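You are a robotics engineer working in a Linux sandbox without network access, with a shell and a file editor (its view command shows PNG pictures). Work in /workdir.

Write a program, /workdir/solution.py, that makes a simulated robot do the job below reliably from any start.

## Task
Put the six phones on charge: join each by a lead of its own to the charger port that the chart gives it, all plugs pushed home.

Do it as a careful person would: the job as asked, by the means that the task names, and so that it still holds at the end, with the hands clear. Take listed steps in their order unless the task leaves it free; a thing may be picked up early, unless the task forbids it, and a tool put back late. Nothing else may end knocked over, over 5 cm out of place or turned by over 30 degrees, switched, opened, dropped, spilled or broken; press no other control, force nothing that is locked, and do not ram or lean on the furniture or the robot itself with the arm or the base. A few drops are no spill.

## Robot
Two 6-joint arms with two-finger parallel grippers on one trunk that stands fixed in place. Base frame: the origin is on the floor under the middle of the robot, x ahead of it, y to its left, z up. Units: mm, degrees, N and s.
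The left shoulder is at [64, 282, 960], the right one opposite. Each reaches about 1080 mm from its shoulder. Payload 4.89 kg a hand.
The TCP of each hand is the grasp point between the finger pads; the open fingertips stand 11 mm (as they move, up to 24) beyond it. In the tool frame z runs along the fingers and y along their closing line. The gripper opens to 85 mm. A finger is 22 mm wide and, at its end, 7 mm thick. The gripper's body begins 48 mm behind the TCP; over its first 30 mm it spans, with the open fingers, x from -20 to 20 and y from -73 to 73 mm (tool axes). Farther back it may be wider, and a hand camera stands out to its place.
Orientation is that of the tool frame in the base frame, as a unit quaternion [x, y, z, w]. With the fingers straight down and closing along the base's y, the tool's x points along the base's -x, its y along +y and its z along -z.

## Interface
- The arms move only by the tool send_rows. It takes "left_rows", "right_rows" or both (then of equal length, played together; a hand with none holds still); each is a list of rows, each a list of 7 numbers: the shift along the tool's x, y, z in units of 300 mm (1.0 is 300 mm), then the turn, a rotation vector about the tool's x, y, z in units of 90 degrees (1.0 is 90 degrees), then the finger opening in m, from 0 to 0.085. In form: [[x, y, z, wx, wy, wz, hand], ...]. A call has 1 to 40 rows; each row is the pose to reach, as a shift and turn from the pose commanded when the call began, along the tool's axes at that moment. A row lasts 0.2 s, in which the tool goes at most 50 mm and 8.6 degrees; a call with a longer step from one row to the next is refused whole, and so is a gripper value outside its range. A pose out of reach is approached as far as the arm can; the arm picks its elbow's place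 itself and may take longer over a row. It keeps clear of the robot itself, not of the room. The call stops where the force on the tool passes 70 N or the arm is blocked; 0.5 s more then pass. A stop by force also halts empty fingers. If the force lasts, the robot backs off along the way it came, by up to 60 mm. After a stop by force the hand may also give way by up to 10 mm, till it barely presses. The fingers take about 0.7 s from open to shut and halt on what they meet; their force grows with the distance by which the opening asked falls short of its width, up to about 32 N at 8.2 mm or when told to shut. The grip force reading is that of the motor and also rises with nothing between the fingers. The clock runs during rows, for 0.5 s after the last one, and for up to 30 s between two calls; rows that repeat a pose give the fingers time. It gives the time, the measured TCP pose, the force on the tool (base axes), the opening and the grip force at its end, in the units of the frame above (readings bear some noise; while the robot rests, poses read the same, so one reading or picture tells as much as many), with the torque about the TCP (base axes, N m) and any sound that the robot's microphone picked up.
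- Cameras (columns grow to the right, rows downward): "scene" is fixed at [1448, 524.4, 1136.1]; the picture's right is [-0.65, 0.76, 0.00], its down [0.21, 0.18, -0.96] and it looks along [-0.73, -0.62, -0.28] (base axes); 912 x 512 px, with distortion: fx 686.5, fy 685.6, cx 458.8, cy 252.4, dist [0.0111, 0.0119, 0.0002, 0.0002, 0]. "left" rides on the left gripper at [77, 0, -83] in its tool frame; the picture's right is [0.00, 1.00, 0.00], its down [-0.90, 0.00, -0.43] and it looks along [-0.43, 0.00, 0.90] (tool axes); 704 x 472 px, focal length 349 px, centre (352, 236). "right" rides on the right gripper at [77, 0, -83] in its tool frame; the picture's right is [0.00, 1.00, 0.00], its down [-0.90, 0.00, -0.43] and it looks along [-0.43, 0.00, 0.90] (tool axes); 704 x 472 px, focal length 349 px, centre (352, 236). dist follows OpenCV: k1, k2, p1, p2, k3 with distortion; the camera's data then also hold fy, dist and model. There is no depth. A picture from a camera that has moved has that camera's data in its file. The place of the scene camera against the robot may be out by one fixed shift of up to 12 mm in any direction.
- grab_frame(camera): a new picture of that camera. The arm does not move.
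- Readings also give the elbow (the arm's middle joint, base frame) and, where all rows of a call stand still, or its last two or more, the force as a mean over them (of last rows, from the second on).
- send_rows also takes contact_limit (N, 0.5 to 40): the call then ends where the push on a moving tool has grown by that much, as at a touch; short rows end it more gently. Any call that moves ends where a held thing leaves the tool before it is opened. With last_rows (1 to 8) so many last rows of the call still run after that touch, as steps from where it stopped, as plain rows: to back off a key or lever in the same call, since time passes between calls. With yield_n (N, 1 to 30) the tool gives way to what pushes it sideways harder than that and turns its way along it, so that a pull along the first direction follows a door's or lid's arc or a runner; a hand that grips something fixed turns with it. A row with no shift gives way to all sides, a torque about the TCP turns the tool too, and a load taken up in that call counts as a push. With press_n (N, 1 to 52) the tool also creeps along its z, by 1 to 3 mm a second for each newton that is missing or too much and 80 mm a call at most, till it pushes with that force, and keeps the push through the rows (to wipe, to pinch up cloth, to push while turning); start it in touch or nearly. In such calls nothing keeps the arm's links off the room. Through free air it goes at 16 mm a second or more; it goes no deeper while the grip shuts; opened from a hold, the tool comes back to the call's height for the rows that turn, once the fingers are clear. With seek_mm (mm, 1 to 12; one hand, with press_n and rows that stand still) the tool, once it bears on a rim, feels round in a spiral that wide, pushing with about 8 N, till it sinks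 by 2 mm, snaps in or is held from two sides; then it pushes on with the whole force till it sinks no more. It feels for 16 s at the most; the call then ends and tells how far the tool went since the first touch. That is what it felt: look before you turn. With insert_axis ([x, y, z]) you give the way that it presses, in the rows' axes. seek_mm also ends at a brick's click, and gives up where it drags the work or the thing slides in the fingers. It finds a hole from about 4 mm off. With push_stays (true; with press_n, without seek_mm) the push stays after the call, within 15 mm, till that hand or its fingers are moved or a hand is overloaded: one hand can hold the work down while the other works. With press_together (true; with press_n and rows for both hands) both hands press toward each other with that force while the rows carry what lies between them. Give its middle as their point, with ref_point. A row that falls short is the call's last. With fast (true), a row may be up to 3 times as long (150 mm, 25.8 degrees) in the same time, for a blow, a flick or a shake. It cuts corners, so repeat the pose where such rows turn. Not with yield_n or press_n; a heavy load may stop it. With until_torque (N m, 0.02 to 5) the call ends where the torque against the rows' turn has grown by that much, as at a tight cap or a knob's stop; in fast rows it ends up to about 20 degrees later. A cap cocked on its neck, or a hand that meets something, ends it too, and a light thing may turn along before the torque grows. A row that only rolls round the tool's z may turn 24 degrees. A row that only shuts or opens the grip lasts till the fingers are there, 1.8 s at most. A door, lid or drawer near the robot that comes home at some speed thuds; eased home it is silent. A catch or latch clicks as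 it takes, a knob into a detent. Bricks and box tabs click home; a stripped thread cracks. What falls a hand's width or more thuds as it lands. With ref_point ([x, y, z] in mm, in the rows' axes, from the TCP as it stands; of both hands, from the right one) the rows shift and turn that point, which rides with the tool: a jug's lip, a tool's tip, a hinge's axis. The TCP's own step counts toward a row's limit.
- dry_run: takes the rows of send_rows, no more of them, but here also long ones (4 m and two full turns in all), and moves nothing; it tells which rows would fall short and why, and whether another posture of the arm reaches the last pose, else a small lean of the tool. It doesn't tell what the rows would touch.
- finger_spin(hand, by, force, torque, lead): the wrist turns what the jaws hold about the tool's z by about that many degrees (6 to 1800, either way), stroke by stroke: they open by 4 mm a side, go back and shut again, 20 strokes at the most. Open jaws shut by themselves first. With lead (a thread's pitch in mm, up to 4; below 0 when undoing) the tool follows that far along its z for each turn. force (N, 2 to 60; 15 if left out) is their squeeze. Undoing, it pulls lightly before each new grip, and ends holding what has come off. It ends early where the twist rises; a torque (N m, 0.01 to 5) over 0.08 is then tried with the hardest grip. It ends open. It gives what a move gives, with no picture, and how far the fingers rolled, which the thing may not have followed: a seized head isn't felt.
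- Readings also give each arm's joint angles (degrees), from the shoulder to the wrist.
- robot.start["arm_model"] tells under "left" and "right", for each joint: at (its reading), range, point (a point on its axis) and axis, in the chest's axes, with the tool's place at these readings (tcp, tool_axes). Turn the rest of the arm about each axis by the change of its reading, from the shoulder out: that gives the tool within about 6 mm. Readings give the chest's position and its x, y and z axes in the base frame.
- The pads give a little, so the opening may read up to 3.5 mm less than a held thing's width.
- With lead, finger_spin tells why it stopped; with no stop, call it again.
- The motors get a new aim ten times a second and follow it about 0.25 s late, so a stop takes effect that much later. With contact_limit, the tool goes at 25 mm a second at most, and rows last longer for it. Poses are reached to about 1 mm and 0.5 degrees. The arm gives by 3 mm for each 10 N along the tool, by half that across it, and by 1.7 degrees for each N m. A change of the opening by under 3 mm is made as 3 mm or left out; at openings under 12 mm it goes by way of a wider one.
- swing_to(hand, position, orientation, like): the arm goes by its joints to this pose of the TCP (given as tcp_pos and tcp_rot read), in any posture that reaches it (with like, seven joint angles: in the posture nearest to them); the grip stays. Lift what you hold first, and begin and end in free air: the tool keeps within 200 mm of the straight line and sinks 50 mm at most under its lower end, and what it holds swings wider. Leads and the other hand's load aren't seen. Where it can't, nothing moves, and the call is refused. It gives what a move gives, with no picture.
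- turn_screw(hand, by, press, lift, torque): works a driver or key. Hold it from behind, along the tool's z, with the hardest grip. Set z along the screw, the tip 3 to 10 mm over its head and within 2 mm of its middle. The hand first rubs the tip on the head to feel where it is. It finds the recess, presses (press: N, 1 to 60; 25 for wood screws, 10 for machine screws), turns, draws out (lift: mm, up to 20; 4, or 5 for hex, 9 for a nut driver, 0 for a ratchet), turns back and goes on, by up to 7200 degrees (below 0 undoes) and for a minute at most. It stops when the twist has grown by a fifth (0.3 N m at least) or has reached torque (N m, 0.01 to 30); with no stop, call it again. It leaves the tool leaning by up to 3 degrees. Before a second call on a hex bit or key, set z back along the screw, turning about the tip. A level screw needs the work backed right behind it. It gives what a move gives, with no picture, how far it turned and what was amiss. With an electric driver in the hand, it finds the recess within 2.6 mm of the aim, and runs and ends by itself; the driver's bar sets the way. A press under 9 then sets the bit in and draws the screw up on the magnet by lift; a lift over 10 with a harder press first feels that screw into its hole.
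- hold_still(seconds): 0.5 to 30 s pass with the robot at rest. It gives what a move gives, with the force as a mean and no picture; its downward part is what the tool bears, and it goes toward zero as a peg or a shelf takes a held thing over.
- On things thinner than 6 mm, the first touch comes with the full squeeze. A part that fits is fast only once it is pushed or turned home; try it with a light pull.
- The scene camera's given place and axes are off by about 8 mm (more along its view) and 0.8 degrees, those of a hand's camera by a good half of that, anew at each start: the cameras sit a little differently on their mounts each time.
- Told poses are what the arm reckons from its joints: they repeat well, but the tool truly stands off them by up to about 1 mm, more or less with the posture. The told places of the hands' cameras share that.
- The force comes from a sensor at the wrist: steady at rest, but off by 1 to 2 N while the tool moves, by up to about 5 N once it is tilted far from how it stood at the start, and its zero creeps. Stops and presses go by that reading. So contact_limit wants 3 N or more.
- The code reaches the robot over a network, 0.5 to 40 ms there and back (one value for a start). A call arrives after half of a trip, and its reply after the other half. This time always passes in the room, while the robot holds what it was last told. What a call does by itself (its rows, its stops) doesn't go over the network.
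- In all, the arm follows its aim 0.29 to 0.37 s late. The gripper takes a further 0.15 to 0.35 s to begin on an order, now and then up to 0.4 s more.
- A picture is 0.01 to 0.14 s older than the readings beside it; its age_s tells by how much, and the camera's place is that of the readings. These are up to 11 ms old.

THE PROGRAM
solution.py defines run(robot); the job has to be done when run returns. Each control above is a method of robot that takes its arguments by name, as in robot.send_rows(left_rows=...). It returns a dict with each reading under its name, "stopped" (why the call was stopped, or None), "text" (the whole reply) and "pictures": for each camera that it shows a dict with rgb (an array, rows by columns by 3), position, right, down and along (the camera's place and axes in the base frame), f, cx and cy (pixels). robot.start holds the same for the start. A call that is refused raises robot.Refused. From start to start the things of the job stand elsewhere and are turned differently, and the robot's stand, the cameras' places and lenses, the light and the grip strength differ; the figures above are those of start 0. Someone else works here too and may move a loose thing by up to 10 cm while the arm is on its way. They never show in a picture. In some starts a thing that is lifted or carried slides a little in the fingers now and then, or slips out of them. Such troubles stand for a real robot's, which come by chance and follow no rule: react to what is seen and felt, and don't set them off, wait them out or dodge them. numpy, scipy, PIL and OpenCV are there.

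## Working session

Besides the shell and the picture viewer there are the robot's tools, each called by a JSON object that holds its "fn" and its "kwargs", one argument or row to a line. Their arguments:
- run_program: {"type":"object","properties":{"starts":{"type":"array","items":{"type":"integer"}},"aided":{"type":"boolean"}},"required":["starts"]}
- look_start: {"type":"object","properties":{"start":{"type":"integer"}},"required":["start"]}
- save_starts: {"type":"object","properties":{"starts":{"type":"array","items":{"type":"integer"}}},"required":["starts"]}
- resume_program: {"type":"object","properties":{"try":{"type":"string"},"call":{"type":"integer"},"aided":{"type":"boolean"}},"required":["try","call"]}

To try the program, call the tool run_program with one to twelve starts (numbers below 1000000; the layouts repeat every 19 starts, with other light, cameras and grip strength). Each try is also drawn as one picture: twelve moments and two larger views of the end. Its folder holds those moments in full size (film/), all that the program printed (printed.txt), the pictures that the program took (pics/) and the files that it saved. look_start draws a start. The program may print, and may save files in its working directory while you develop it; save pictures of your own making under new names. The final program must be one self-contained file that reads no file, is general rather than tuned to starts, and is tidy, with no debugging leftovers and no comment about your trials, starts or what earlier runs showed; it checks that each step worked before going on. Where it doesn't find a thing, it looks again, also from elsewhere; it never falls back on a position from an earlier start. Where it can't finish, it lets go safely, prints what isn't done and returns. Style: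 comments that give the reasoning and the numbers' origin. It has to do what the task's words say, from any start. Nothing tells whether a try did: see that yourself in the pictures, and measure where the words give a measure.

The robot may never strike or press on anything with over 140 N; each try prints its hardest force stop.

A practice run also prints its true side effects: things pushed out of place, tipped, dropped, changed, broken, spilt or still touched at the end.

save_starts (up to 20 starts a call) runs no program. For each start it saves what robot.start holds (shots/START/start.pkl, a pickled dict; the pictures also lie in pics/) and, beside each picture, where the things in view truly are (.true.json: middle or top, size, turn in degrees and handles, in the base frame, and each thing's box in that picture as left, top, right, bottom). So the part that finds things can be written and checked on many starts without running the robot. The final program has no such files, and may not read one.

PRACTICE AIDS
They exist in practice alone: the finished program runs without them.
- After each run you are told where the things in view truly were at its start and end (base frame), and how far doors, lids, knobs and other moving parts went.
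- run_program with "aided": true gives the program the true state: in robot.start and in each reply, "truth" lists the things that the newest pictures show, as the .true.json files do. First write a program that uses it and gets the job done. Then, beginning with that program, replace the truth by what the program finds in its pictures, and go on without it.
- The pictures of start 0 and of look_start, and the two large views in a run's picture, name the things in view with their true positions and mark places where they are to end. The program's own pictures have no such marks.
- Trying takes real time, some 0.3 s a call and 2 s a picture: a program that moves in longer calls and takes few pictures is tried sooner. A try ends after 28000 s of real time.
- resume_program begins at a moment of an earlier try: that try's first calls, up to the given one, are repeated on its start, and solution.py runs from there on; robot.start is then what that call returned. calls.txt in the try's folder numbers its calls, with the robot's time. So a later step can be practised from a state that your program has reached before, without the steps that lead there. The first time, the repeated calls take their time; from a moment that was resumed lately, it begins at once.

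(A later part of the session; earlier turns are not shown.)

```bash
cd /workdir; wc -l src/*.py; ls runs | tail -30
```

```text
   168 src/10_base.py
   112 src/20_camera.py
   132 src/30_station.py
    97 src/35_chart.py
   331 src/40_plugs.py
   146 src/50_survey.py
   612 src/60_skills.py
   401 src/70_job.py
  1999 total
027_start10
027_start2
027_start5
028_start0
028_start1
028_start10
028_start4
029_start0
029_start10
029_start3
029_start6
030_start6
031_start6
032_start0
032_start10
032_start3
032_start6
033_start3
034_start26
034_start46
034_start66
034_start87
035_start111
035_start131
035_start151
035_start31
035_start46
035_start51
035_start71
035_start91
```

```bash
cd /workdir; cat src/10_base.py src/20_camera.py src/30_station.py src/35_chart.py
```

```text
"""Put six phones on charge: each by a lead of its own, to the port that the chart names.

The right hand does the work.  It first looks at the station from several sides, works out from
those pictures how its camera really sits on its mount, and measures the table, the ports and the
phones' sockets.  Then it takes the leads one by one, wide plug first, and looks afresh before
every grasp and every insertion.  Units are mm, degrees and N; places are in the base frame.
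"""
import contextlib
import functools
import itertools

import cv2
import numpy as np
from scipy.optimize import least_squares, linear_sum_assignment
from scipy.spatial.transform import Rotation
import sys, time, pickle  #D
np.set_printoptions(suppress=True, precision=1, linewidth=200)  #D
LOG = [None]  #D
def log(*a): print(*a, file=LOG[0])  #D

UP = np.array([0.0, 0.0, 1.0])

# The fingers, felt against the table: with a nearly shut grip their tips stand 24.8 mm beyond the
# TCP and are 22 mm wide and 5.8 mm thick.
FINGER_LENGTH, FINGER_WIDTH, FINGER_THICK = 24.8, 22.0, 5.8


class Trouble(Exception):
    """A step did not work; the message says what was seen or felt."""


def direction(heading):
    """The level unit vector at this angle from the base's x."""
    return np.array([np.cos(np.radians(heading)), np.sin(np.radians(heading)), 0.0])


def wrapped(angle):
    return (angle + 180.0) % 360.0 - 180.0


def hand_frame(heading, pitch=0.0, roll=0.0):
    """Tool axes with the fingers down and the camera's side of the hand toward `heading`.

    Pitch tilts the fingers toward the heading, roll tilts them to the right of it.  At the
    working heading of about 90 degrees, a positive roll thus points them away from the robot.
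    """
    ahead = direction(heading)
    upright = np.column_stack([ahead, np.cross(ahead, UP), -UP])
    return upright @ Rotation.from_euler('XY', [-roll, pitch], degrees=True).as_matrix()


class Hand:
    """One arm, moved through poses given in the base frame."""

    def __init__(self, robot, side):
        self.robot, self.side = robot, side
        self.read(robot.start)
        self.aim, self.aim_axes = self.pos, self.axes
        self.opening = min(self.gap, 85.0)
        chest = np.array(robot.start['chest position'])
        self.shoulder = chest + np.array(robot.start['arm_model'][side]['point'][0])
        self.snaps = 0  # how many plugs were heard to go home
        self.pops = []  # where the hand was when plugs were heard to come out
        self.pressed = False  # whether the last call ended under load

    def read(self, reply):
        self.pos = np.array(reply[self.side + '_tcp_pos'], float)
        self.axes = Rotation.from_quat(reply[self.side + '_tcp_rot']).as_matrix()
        self.force = np.array(reply[self.side + '_force'], float)
        self.gap = float(reply[self.side + '_finger_gap'])

    def forearm(self, pos, axes):
        """Both ends of the right forearm at this pose of the tool, or None if it is out of reach.

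        From the arm model: the wrist's last axis lies 242 mm behind the TCP, the arm's plane
        passes 133.8 mm beside it, and a 100 mm link leads on to the forearm.  Upper arm and
        forearm are 425 and 392 mm long; 7 mm are kept in hand, as a straight arm cannot push.
        The last joint cannot bring the hand's heading within 5 degrees of the arm's bearing.
        """
        wrist = pos - 242.0 * axes[:, 2] - self.shoulder
        bearing = np.arctan2(wrist[1], wrist[0]) - np.arcsin(133.8 / np.hypot(*wrist[:2]))
        outward = direction(np.degrees(bearing))
        link = np.array([-axes[2, 2], axes[:, 2] @ outward])
        out, up = np.array([wrist @ outward, wrist[2]]) - 100.0 * link / np.linalg.norm(link)
        span = np.hypot(out, up)
        twist = np.degrees(np.arctan2(axes[1, 0], axes[0, 0]) - bearing) % 360
        if span > 810.0 or not 10 < twist < 350:
            return None
        rise = np.arctan2(up, out) + np.arccos((425 ** 2 + span ** 2 - 392 ** 2) / (850 * span))
        return (self.shoulder + 425 * (np.cos(rise) * outward + np.sin(rise) * UP),
                self.shoulder + out * outward + up * UP)

    def leaned(self, pos, heading, pitch=0.0, roll=0.0):
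        """The wanted axes, leaning away from the robot by as much as it takes to reach `pos`."""
        choices = (Rotation.from_euler('y', -np.arange(0, 51, 2)[:, None], degrees=True).as_matrix()
                   @ hand_frame(heading, pitch, roll))
        return next((axes for axes in choices if self.forearm(pos, axes) is not None), choices[0])

    def send(self, rows, **options):
        """Play rows of (place, axes, opening); tell whether they ran to their end."""
        table = []
        for pos, axes, opening in rows:
            shift = self.aim_axes.T @ (pos - self.aim) / 300.0
            turn = Rotation.from_matrix(self.aim_axes.T @ axes).as_rotvec(degrees=True) / 90.0
            table.append([*map(float, shift), *map(float, turn), float(opening) / 1000.0])
        try:
            reply = self.robot.send_rows(**{self.side + '_rows': table}, **options)
        except self.robot.Refused as refusal:
            raise Trouble('a move was refused: %s' % refusal)
        self.read(reply)
        heard = ' '.join(line for line in reply['text'].splitlines() if line.startswith('heard'))
        self.snaps += heard.count('snap')
        self.pops += [self.pos] * heard.count('pop')
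        self.aim, self.aim_axes, self.opening = rows[-1]
        log('   ', self.side[0], len(rows), 'aim', self.aim, 'at', self.pos, 'F', self.force, 'gap', self.gap, 't', reply['clock'], (reply['stopped'] or '')[:70], [l for l in reply['text'].splitlines() if l.startswith('heard')] or '')  #D
        # Rows count from the commanded pose.  After a stop or a press that is only known from the
        # readings; otherwise it is nudged toward them, which evens out their 0.3 mm of scatter.
        lost, self.pressed = self.pressed, bool(reply['stopped']) or 'press_n' in options
        share = 1.0 if lost or self.pressed or np.linalg.norm(self.pos - self.aim) > 1 else 0.3
        error = Rotation.from_matrix(self.aim_axes.T @ self.axes).as_rotvec()
        self.aim = self.aim + share * (self.pos - self.aim)
        self.aim_axes = self.aim_axes @ Rotation.from_rotvec(share * error).as_matrix()
        return not reply['stopped']

    def travel(self, *legs, **options):
        """Go through the legs, each made by `leg`; tell whether no stop cut that short."""
        rows, pos, axes, opening = [], self.aim, self.aim_axes, self.opening
        for to, to_axes, to_opening, step, dwell in legs:
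            to = pos if to is None else np.asarray(to, float)
            opening = opening if to_opening is None else to_opening
            turn = Rotation.from_matrix(axes.T @ (axes if to_axes is None else to_axes)).as_rotvec()
            count = int(max(1, np.ceil(np.linalg.norm(to - pos) / step),
                            np.ceil(np.degrees(np.linalg.norm(turn)) / min(8.0, 2 * step))))
            for share in np.arange(1, count + 1) / count:
                rows.append((pos + share * (to - pos),
                             axes @ Rotation.from_rotvec(share * turn).as_matrix(), opening))
            rows += [rows[-1]] * dwell
            pos, axes = rows[-1][:2]
        return all(self.send(rows[first:first + 40], **options)
                   for first in range(0, len(rows), 40))

    def move(self, *legs, turning=False):
        """Like travel, through free air, where the last pose must be reached."""
        goal = [leg_[0] for leg_ in legs if leg_[0] is not None]
        if legs[0][1] is not None and not turning:
            self.turn_toward(legs[0][1])
        if not self.travel(*legs) or (goal and np.linalg.norm(self.pos - goal[-1]) > 4):
            raise Trouble('the %s hand was held up at %s' % (self.side, self.pos.round()))

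    def turn_toward(self, axes):
        """Turn on the spot, so that the short way to these axes does not pass the wrist's limit."""
        outward = self.pos - self.shoulder
        bearing = np.degrees(np.arctan2(outward[1], outward[0]) - np.arcsin(133.8 / np.hypot(*outward[:2])))
        now, then = ((np.degrees(np.arctan2(frame[1, 0], frame[0, 0])) - bearing) % 360
                     for frame in (self.axes, axes))
        if abs(then - now) > 150:
            self.move(leg(self.pos, self.leaned(self.pos, bearing + (now + then) / 2)), turning=True)

    def grip(self, opening):
        self.travel(leg(opening=opening))


def leg(pos=None, axes=None, opening=None, step=45.0, dwell=0):
    """A straight stretch: `step` mm (or twice as many degrees) a row, then `dwell` rows at rest,
    since the arm lags its aim by about two rows and would cut the corner.  What is not given stays
    as it is."""
    return pos, axes, opening, step, dwell


# --------------------------------------------------------------------------------- the camera

class View:
    """One picture of the hand camera; `mount` is the shared correction of that camera's place."""

    def __init__(self, picture, mount):
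        self.rgb = np.ascontiguousarray(picture['rgb'][..., :3])
        left, _, right = np.linalg.svd(np.column_stack(
            [picture['right'], picture['down'], picture['along']]))
        self.told_axes, self.told_pos = left @ right, np.array(picture['position'], float)
        self.focal = picture['f']
        # The told centre counts from the picture's corner, OpenCV from the first pixel's middle.
        self.centre = np.array([picture['cx'], picture['cy']]) - 0.5
        self.mount = mount

    @property
    def pos(self):
        return self.told_pos + self.told_axes @ self.mount[:3]

    @property
    def axes(self):
        return self.told_axes @ Rotation.from_rotvec(self.mount[3:]).as_matrix()

    def project(self, points):
        seen = (np.asarray(points, float) - self.pos) @ self.axes
        return self.focal * seen[..., :2] / np.maximum(seen[..., 2:], 1e-3) + self.centre

    def rays(self, pixels):
        flat = (np.asarray(pixels, float) - self.centre) / self.focal
        rays = np.concatenate([flat, np.ones_like(flat[..., :1])], -1) @ self.axes.T
        return rays / np.linalg.norm(rays, axis=-1, keepdims=True)

    def clear_of_fingers(self):
        """Mask of the pixels that the fingers cover at no opening (they begin at row 275)."""
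        mask = np.full(self.rgb.shape[:2], 255, np.uint8)
        outline = [[0, 385], [120, 350], [180, 270], [524, 270], [584, 350], [704, 385],
                   [704, 472], [0, 472]]
        return cv2.fillPoly(mask, [np.array(outline)], 0)

    def clear_of_open_fingers(self):
        mask = self.clear_of_fingers()
        mask[:, 255:450] = 255
        return mask

    def sample(self, points, image=None):
        """The picture (or a map made from it) as it shows on this grid of places."""
        image = self.rgb.astype(np.float32) if image is None else image
        return cv2.remap(image, self.project(points).astype(np.float32), None, cv2.INTER_LINEAR)


def grid(origin, across, along, columns, rows):
    """Places origin + column * across + row * along, as an array of rows by columns by 3."""
    return (np.asarray(origin, float) + np.asarray(columns)[None, :, None] * across
            + np.asarray(rows)[:, None, None] * along)


def tints(rgb):
    """Log brightness, blueness and greenness.  Shade changes only the first of them."""
    red, green, blue = np.moveaxis(np.log(np.asarray(rgb, np.float32) + 6.0), -1, 0)
    return np.stack([(red + green + blue) / 3, blue - red, green - (red + blue) / 2], -1)


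def calibrate(views, mount):
    """Correct `mount` in place, and return the places of the features that it was fitted to.

    The camera sits several mm off its told place, but a plug must meet its port within 1 mm.
    Two sight lines to the same feature must cross; with the hand turned differently between the
    pictures, that is true for only one shift and turn of the camera on its mount.
    """
    sift = cv2.SIFT_create(1500, 3, 0.012, 10, 1.6, True)
    features = [sift.detectAndCompute(cv2.cvtColor(view.rgb, cv2.COLOR_RGB2GRAY),
                                      view.clear_of_open_fingers()) for view in views]
    pairs = []
    for a, b in itertools.combinations(range(len(views)), 2):
        (points_a, marks_a), (points_b, marks_b) = features[a], features[b]
        if min(len(points_a), len(points_b)) >= 2:
            pairs += [[a, *points_a[best.queryIdx].pt, b, *points_b[best.trainIdx].pt]
                      for best, second in cv2.BFMatcher().knnMatch(marks_a, marks_b, k=2)
                      if best.distance < 0.78 * second.distance]
    pairs = np.array(pairs).reshape(-1, 6)

    def sight_lines(sightings):
        origins, rays = np.empty((len(sightings), 3)), np.empty((len(sightings), 3))
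        for index, view in enumerate(views):
            own = sightings[:, 0] == index
            origins[own], rays[own] = view.pos, view.rays(sightings[own, 1:])
        return origins, rays

    def misses(trial, chosen):
        """By how many pixels each pair of sight lines fails to cross."""
        mount[:] = trial
        (from_a, ray_a), (from_b, ray_b) = sight_lines(chosen[:, :3]), sight_lines(chosen[:, 3:])
        across_a, across_b = np.cross(from_b - from_a, ray_a), np.cross(from_b - from_a, ray_b)
        spread = np.sqrt((across_a ** 2 + across_b ** 2).sum(1)) + 1e-9
        return views[0].focal * (across_a * ray_b).sum(1) / spread

    # 8 mm and 1 degree on the mount can make 20 pixels; false matches drop out as the fit closes in.
    for limit in (20.0, 6.0, 2.5, 1.2):
        kept = pairs[abs(misses(mount.copy(), pairs)) < limit]
        if len(kept) < 60:
            raise Trouble('the pictures share too few features to calibrate the camera')
        mount[:] = least_squares(misses, mount.copy(), args=(kept,), loss='cauchy',
                                 f_scale=limit / 4, x_scale=[1, 1, 1, 0.003, 0.003, 0.003]).x
    log('calibration', len(pairs), len(kept), mount[:3], np.degrees(mount[3:]) * 10, 'median px %.2f' % np.median(abs(misses(mount.copy(), kept))))  #D
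    (from_a, ray_a), (from_b, ray_b) = sight_lines(kept[:, :3]), sight_lines(kept[:, 3:])
    normal = np.cross(ray_a, ray_b)
    square = (normal ** 2).sum(1)
    depth = (np.cross(from_b - from_a, ray_b) * normal).sum(1) / (square + 1e-12)
    # Sight lines less than 15 degrees apart tell little of the depth.
    return (from_a + depth[:, None] * ray_a)[square > np.sin(np.radians(15)) ** 2]


# -------------------------------------------------------------------------------- the station

# The furniture, measured with the calibrated camera.  Heights count from the table top, and
# "ahead" from the line of the phones' front ends toward the leads.
PHONE_PITCH, PHONE_WIDTH, PHONE_LENGTH, PHONE_TOP = 78.0, 66.5, 146.0, 75.0
SOCKET_SIZE, SOCKET_HEIGHT = (9.6, 3.8), 70.0
PORT_PITCH, PORT_SIZE, PORT_HEIGHT = 48.0, (13.4, 5.6), 27.0
CHARGER_AHEAD, CHARGER_LENGTH, CHARGER_TOP = 48.0, 298.0, 44.0
AXIS_DROP = 0.9  # a seated plug bears no load this far under the middle of the dark opening
USUAL_TABLE = 740.0  # a work table's height: for the first rough look, until it is measured


def wood_tint(tint):
    """The commonest tint among these pixels: that of the table, which fills most of them."""
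    tint = tint.reshape(-1, 3)
    wood = np.median(tint, 0)
    for reach in (0.3, 0.15, 0.1):
        near = np.hypot(*(tint[:, 1:] - wood[1:]).T) < reach
        wood = np.median(tint[near], 0) if near.any() else wood
    return wood


def find_rack(view, table):
    """Middle of the phones' front line and the heading in which their sockets face, or None.

    Seen from above, the rack is a comb: six bars that are not wood, with wood between them.
    """
    step = 2.0
    below = np.append(view.pos[:2], table + PHONE_TOP)
    columns, rows = np.arange(-400, 400, step), np.arange(-400, 160, step)
    comb = np.zeros((int(PHONE_LENGTH / step) + 7, int(6 * PHONE_PITCH / step) + 1), np.float32)
    across = (np.arange(comb.shape[1]) * step) % PHONE_PITCH - PHONE_PITCH / 2
    bars = abs(across) < PHONE_WIDTH / 2
    comb[3:-4, bars] = 1
    comb = np.where(comb > 0, 1 / comb.sum(), -1 / (comb == 0).sum()).astype(np.float32)
    best = (0.25, None)  # a rack in plain view scores over 0.5
    wood = None
    for heading in np.arange(70.0, 110.5, 1.0):
        places = grid(below, direction(heading - 90), direction(heading), columns, rows)
        seen = view.sample(places, view.clear_of_open_fingers()) > 250
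        tint = tints(view.sample(places))
        wood = wood_tint(tint[seen]) if wood is None else wood
        foreign = np.clip(np.hypot(*np.moveaxis(tint[..., 1:] - wood[1:], -1, 0)) / 0.3, 0, 1)
        scores = cv2.matchTemplate(np.where(seen, foreign, 0.5).astype(np.float32), comb,
                                   cv2.TM_CCORR)
        _, score, _, (column, row) = cv2.minMaxLoc(scores)
        if score > best[0]:
            best = (score, (places[row + comb.shape[0] - 4, column + comb.shape[1] // 2], heading))
    log('rack', best)  #D
    return best[1]


def find_hole(views, guess, heading, size, reach):
    """Middle of the dark opening of this size on an upright face near `guess`, and its contrast.

    Each picture is laid onto trial faces.  Only on the true one do they all show, at the same
    place, a box that is darker than each of its four borders.  `reach` bounds the search across,
    ahead and up.
    """
    step, border = 0.25, 1.5
    across, ahead = direction(heading - 90), direction(heading)
    width, height, rim = (int(round(length / step)) | 1 for length in (*size, border))
    aside, above = (width + rim) // 2, (height + rim) // 2
    pad_x, pad_z = aside + rim, above + rim
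    columns = np.arange(-int(reach[0] / step) - pad_x, int(reach[0] / step) + pad_x + 1) * step
    rows = np.arange(-int(reach[2] / step) - pad_z, int(reach[2] / step) + pad_z + 1) * step
    maps = [np.log(view.rgb.max(2).astype(np.float32) + 4) for view in views]
    best = (guess, 0.0)
    for depth in np.arange(-reach[1], reach[1] + step, step):
        places = grid(guess + depth * ahead, across, UP, columns, rows)
        total = 0
        for view, brightness in zip(views, maps):
            face = view.sample(places, brightness)
            box, upright, level = (cv2.blur(face, shape) for shape in
                                   ((width, height), (rim, height), (width, rim)))
            borders = np.array([np.roll(upright, aside, 1), np.roll(upright, -aside, 1),
                                np.roll(level, above, 0), np.roll(level, -above, 0)])
            total = total + (borders.mean(0) + borders.min(0)) / 2 - box
        total = total[pad_z:-pad_z, pad_x:-pad_x] / len(views)
        _, contrast, _, (column, row) = cv2.minMaxLoc(total)
        if contrast > best[1]:
            best = (places[row + pad_z, column + pad_x], contrast)
    return best


def good_views(views, point, heading):
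    """Those of the views that show an opening here from near by and from its front."""
    chosen = []
    for view in views:
        sight = view.pos - point
        column, row = view.project(point).round().astype(int)
        rows, columns = view.rgb.shape[:2]
        if (np.linalg.norm(sight) < 290 and sight @ direction(heading) > 0.4 * np.linalg.norm(sight)
                and 25 < column < columns - 25 and 15 < row < rows - 15
                and view.clear_of_open_fingers()[row + 5, column]):
            chosen.append(view)
    return chosen


class Station:
    """Charger and rack.  The origin is on the table, under the middle of the charger's face."""

    def __init__(self, origin, heading):
        self.origin, self.heading = np.asarray(origin, float), heading
        self.across, self.ahead = direction(heading - 90), direction(heading)
        self.cast = 1.0  # red over blue of a white thing in this camera's pictures

    @property
    def table(self):
        return self.origin[2]

    def at(self, across, ahead, height=0.0):
        return self.origin + across * self.across + ahead * self.ahead + height * UP

    def local(self, points):
        return (np.asarray(points) - self.origin) @ np.column_stack([self.across, self.ahead, UP])

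    def holds(self, points, margin=0.0):
        """Which of the points lie within `margin` of the charger, or of the rack with its phones.
        The shelf stands out 5 mm from under the phones, and 13 mm beside them."""
        across, ahead, height = np.moveaxis(self.local(points), -1, 0)
        return (((abs(across) < CHARGER_LENGTH / 2 + margin) & (ahead < margin)
                 & (height < CHARGER_TOP + margin))
                | ((abs(across) < 3 * PHONE_PITCH + 7 + margin) & (ahead < 5 - CHARGER_AHEAD + margin)
                   & (height < PHONE_TOP + margin)))

    def hides(self, eye, places):
        """Which of these places on the table the furniture hides from that eye."""
        rise = (eye - places) / (eye[2] - places[..., 2:])
        return np.any([self.holds(places + height * rise, 2.0) for height in (0, 20, 39, 55, 71)], 0)



# ---------------------------------------------------------------------------------- the chart

class Chart:
    """The board behind the rack, as the plane that most of the features there lie in."""

    SWATCH, ROW_PITCHES = (66.0, 28.0), (36.0, 48.0)  # its fields as measured, some 42 mm apart

    def __init__(self, features, station):
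        across, ahead, height = station.local(features).T
        behind = -ahead - CHARGER_AHEAD - PHONE_LENGTH
        points = features[(abs(across) < 400) & (behind > 15) & (behind < 400) & (height > PHONE_TOP)]
        if len(points) < 15:
            raise Trouble('no chart is seen behind the rack')
        trios = points[np.random.default_rng(0).integers(len(points), size=(400, 3))]
        normals = np.cross(trios[:, 1] - trios[:, 0], trios[:, 2] - trios[:, 0])
        normals /= np.linalg.norm(normals, axis=1, keepdims=True) + 1e-9
        fitting = abs(((points - trios[:, :1]) * normals[:, None]).sum(2)) < 3.0
        facing = abs(normals @ station.ahead) > 0.7
        points = points[fitting[np.argmax(fitting.sum(1) * facing)]]
        self.middle = points.mean(0)
        normal = np.linalg.svd(points - self.middle, full_matrices=False)[2][2]
        self.normal = normal * np.sign(normal @ station.ahead)
        self.across = np.cross(self.normal, UP) / np.linalg.norm(np.cross(self.normal, UP))
        self.down = np.cross(self.normal, self.across)
        self.near_edge = points[:, 0].min() - 30.0  # the margin of the paper has no features
        log('chart', len(points), self.middle, self.normal * 100, points.min(0), points.max(0))  #D

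    def clears(self, elbow, wrist):
        """Whether a forearm keeps off the board.  Its tube is some 45 mm thick about its axis, and
        the housing of the wrist's first joint stands out by 70 mm."""
        share = np.clip((self.near_edge - elbow[0]) / (wrist[0] - elbow[0]), 0, 1)
        return ((wrist - self.middle) @ self.normal > 82
                and (elbow + share * (wrist - elbow) - self.middle) @ self.normal > 62)

    def read(self, view, phones):
        """For each row from the top the phone whose colour it shows, and the paper's colour.

        `phones` holds the phones' colours.  None is returned unless this picture shows six even
        fields, one under the other, of which each is clearly like one of the phones.
        """
        step = 2.0
        span = np.arange(-300, 300, step)
        places = grid(self.middle, self.across, self.down, span, span)
        rgb = view.sample(places)
        seen = view.sample(places, view.clear_of_open_fingers()) > 250
        near = rgb[seen & (np.linalg.norm(places - self.middle, axis=2) < 80)]
        if len(near) < 200:
            return None
        paper = np.median(near[near.min(1) > np.median(near.min(1))], 0)
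        hue = (tints(rgb) - tints(paper))[..., 1:]
        coloured = (np.clip(np.linalg.norm(hue, axis=2) / 0.3, 0, 1) * seen).astype(np.float32)
        width, height = (int(length / step) for length in self.SWATCH)
        columns = []
        for pitch in np.arange(*self.ROW_PITCHES):
            tops = 3 + (np.arange(6) * pitch / step).round().astype(int)
            comb = np.zeros((tops[-1] + height + 3, width + 8), np.float32)
            for top in tops:
                comb[top:top + height, 4:-4] = 1
            comb = np.where(comb > 0, 1 / comb.sum(), -1 / (comb == 0).sum()).astype(np.float32)
            scores = cv2.matchTemplate(coloured, comb, cv2.TM_CCORR)
            peaks = np.argwhere((scores == cv2.dilate(scores, np.ones((15, 15)))) & (scores > 0.3))
            columns += [(scores[row, column], [
                np.s_[row + top + 3:row + top + height - 3, column + 9:column + width - 1]
                for top in tops]) for row, column in peaks]
        phone_hues = (tints(phones) - tints(paper))[:, 1:]
        bright = rgb.max(2)
        for _, boxes in sorted(columns, key=lambda column: -column[0]):
            if all(seen[box].mean() > 0.9 and bright[box].std() < 0.15 * bright[box].mean()
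                   for box in boxes):
                hues = np.array([np.median(hue[box], (0, 1)) for box in boxes])
                unlike = np.linalg.norm(hues[:, None] - phone_hues[None], axis=2)
                order = unlike.argmin(1)
                log('chart rows', _, (boxes[5][0].start - boxes[0][0].start) * 0.4, order, unlike[range(6), order] * 10, np.sort(unlike, 1)[:, 1] * 10, paper)  #D
                if len(set(order)) == 6:
                    return order, paper
        return None


def phone_colours(view, station):
    """The colours of the phones' backs, from the robot's side of the rack outward."""
    return np.array([np.median(view.sample(grid(
        station.at((slot - 2.5) * PHONE_PITCH, -CHARGER_AHEAD, PHONE_TOP), station.across,
        -station.ahead, np.arange(-20, 21, 2), np.arange(15, 70, 2))), (0, 1)) for slot in range(6)])


def first_port_is_nearest(view, station):
    """Whether the numbers on the charger's top rise away from the robot.  Half way up, a 1 is
    only a stem, with less than half the ink of a 6."""
    inks = []
    for slot in (0, 5):
        label = view.sample(grid(station.at((slot - 2.5) * PORT_PITCH, 0, CHARGER_TOP), station.across,
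                                 -station.ahead, np.arange(-16, 16, 0.5), np.arange(11, 20, 0.5)))
        inks.append((label.mean(2) < 0.6 * np.percentile(label.mean(2), 80)).mean())
    log('inks', np.array(inks) * 100)  #D
    return inks[0] < inks[1]
```

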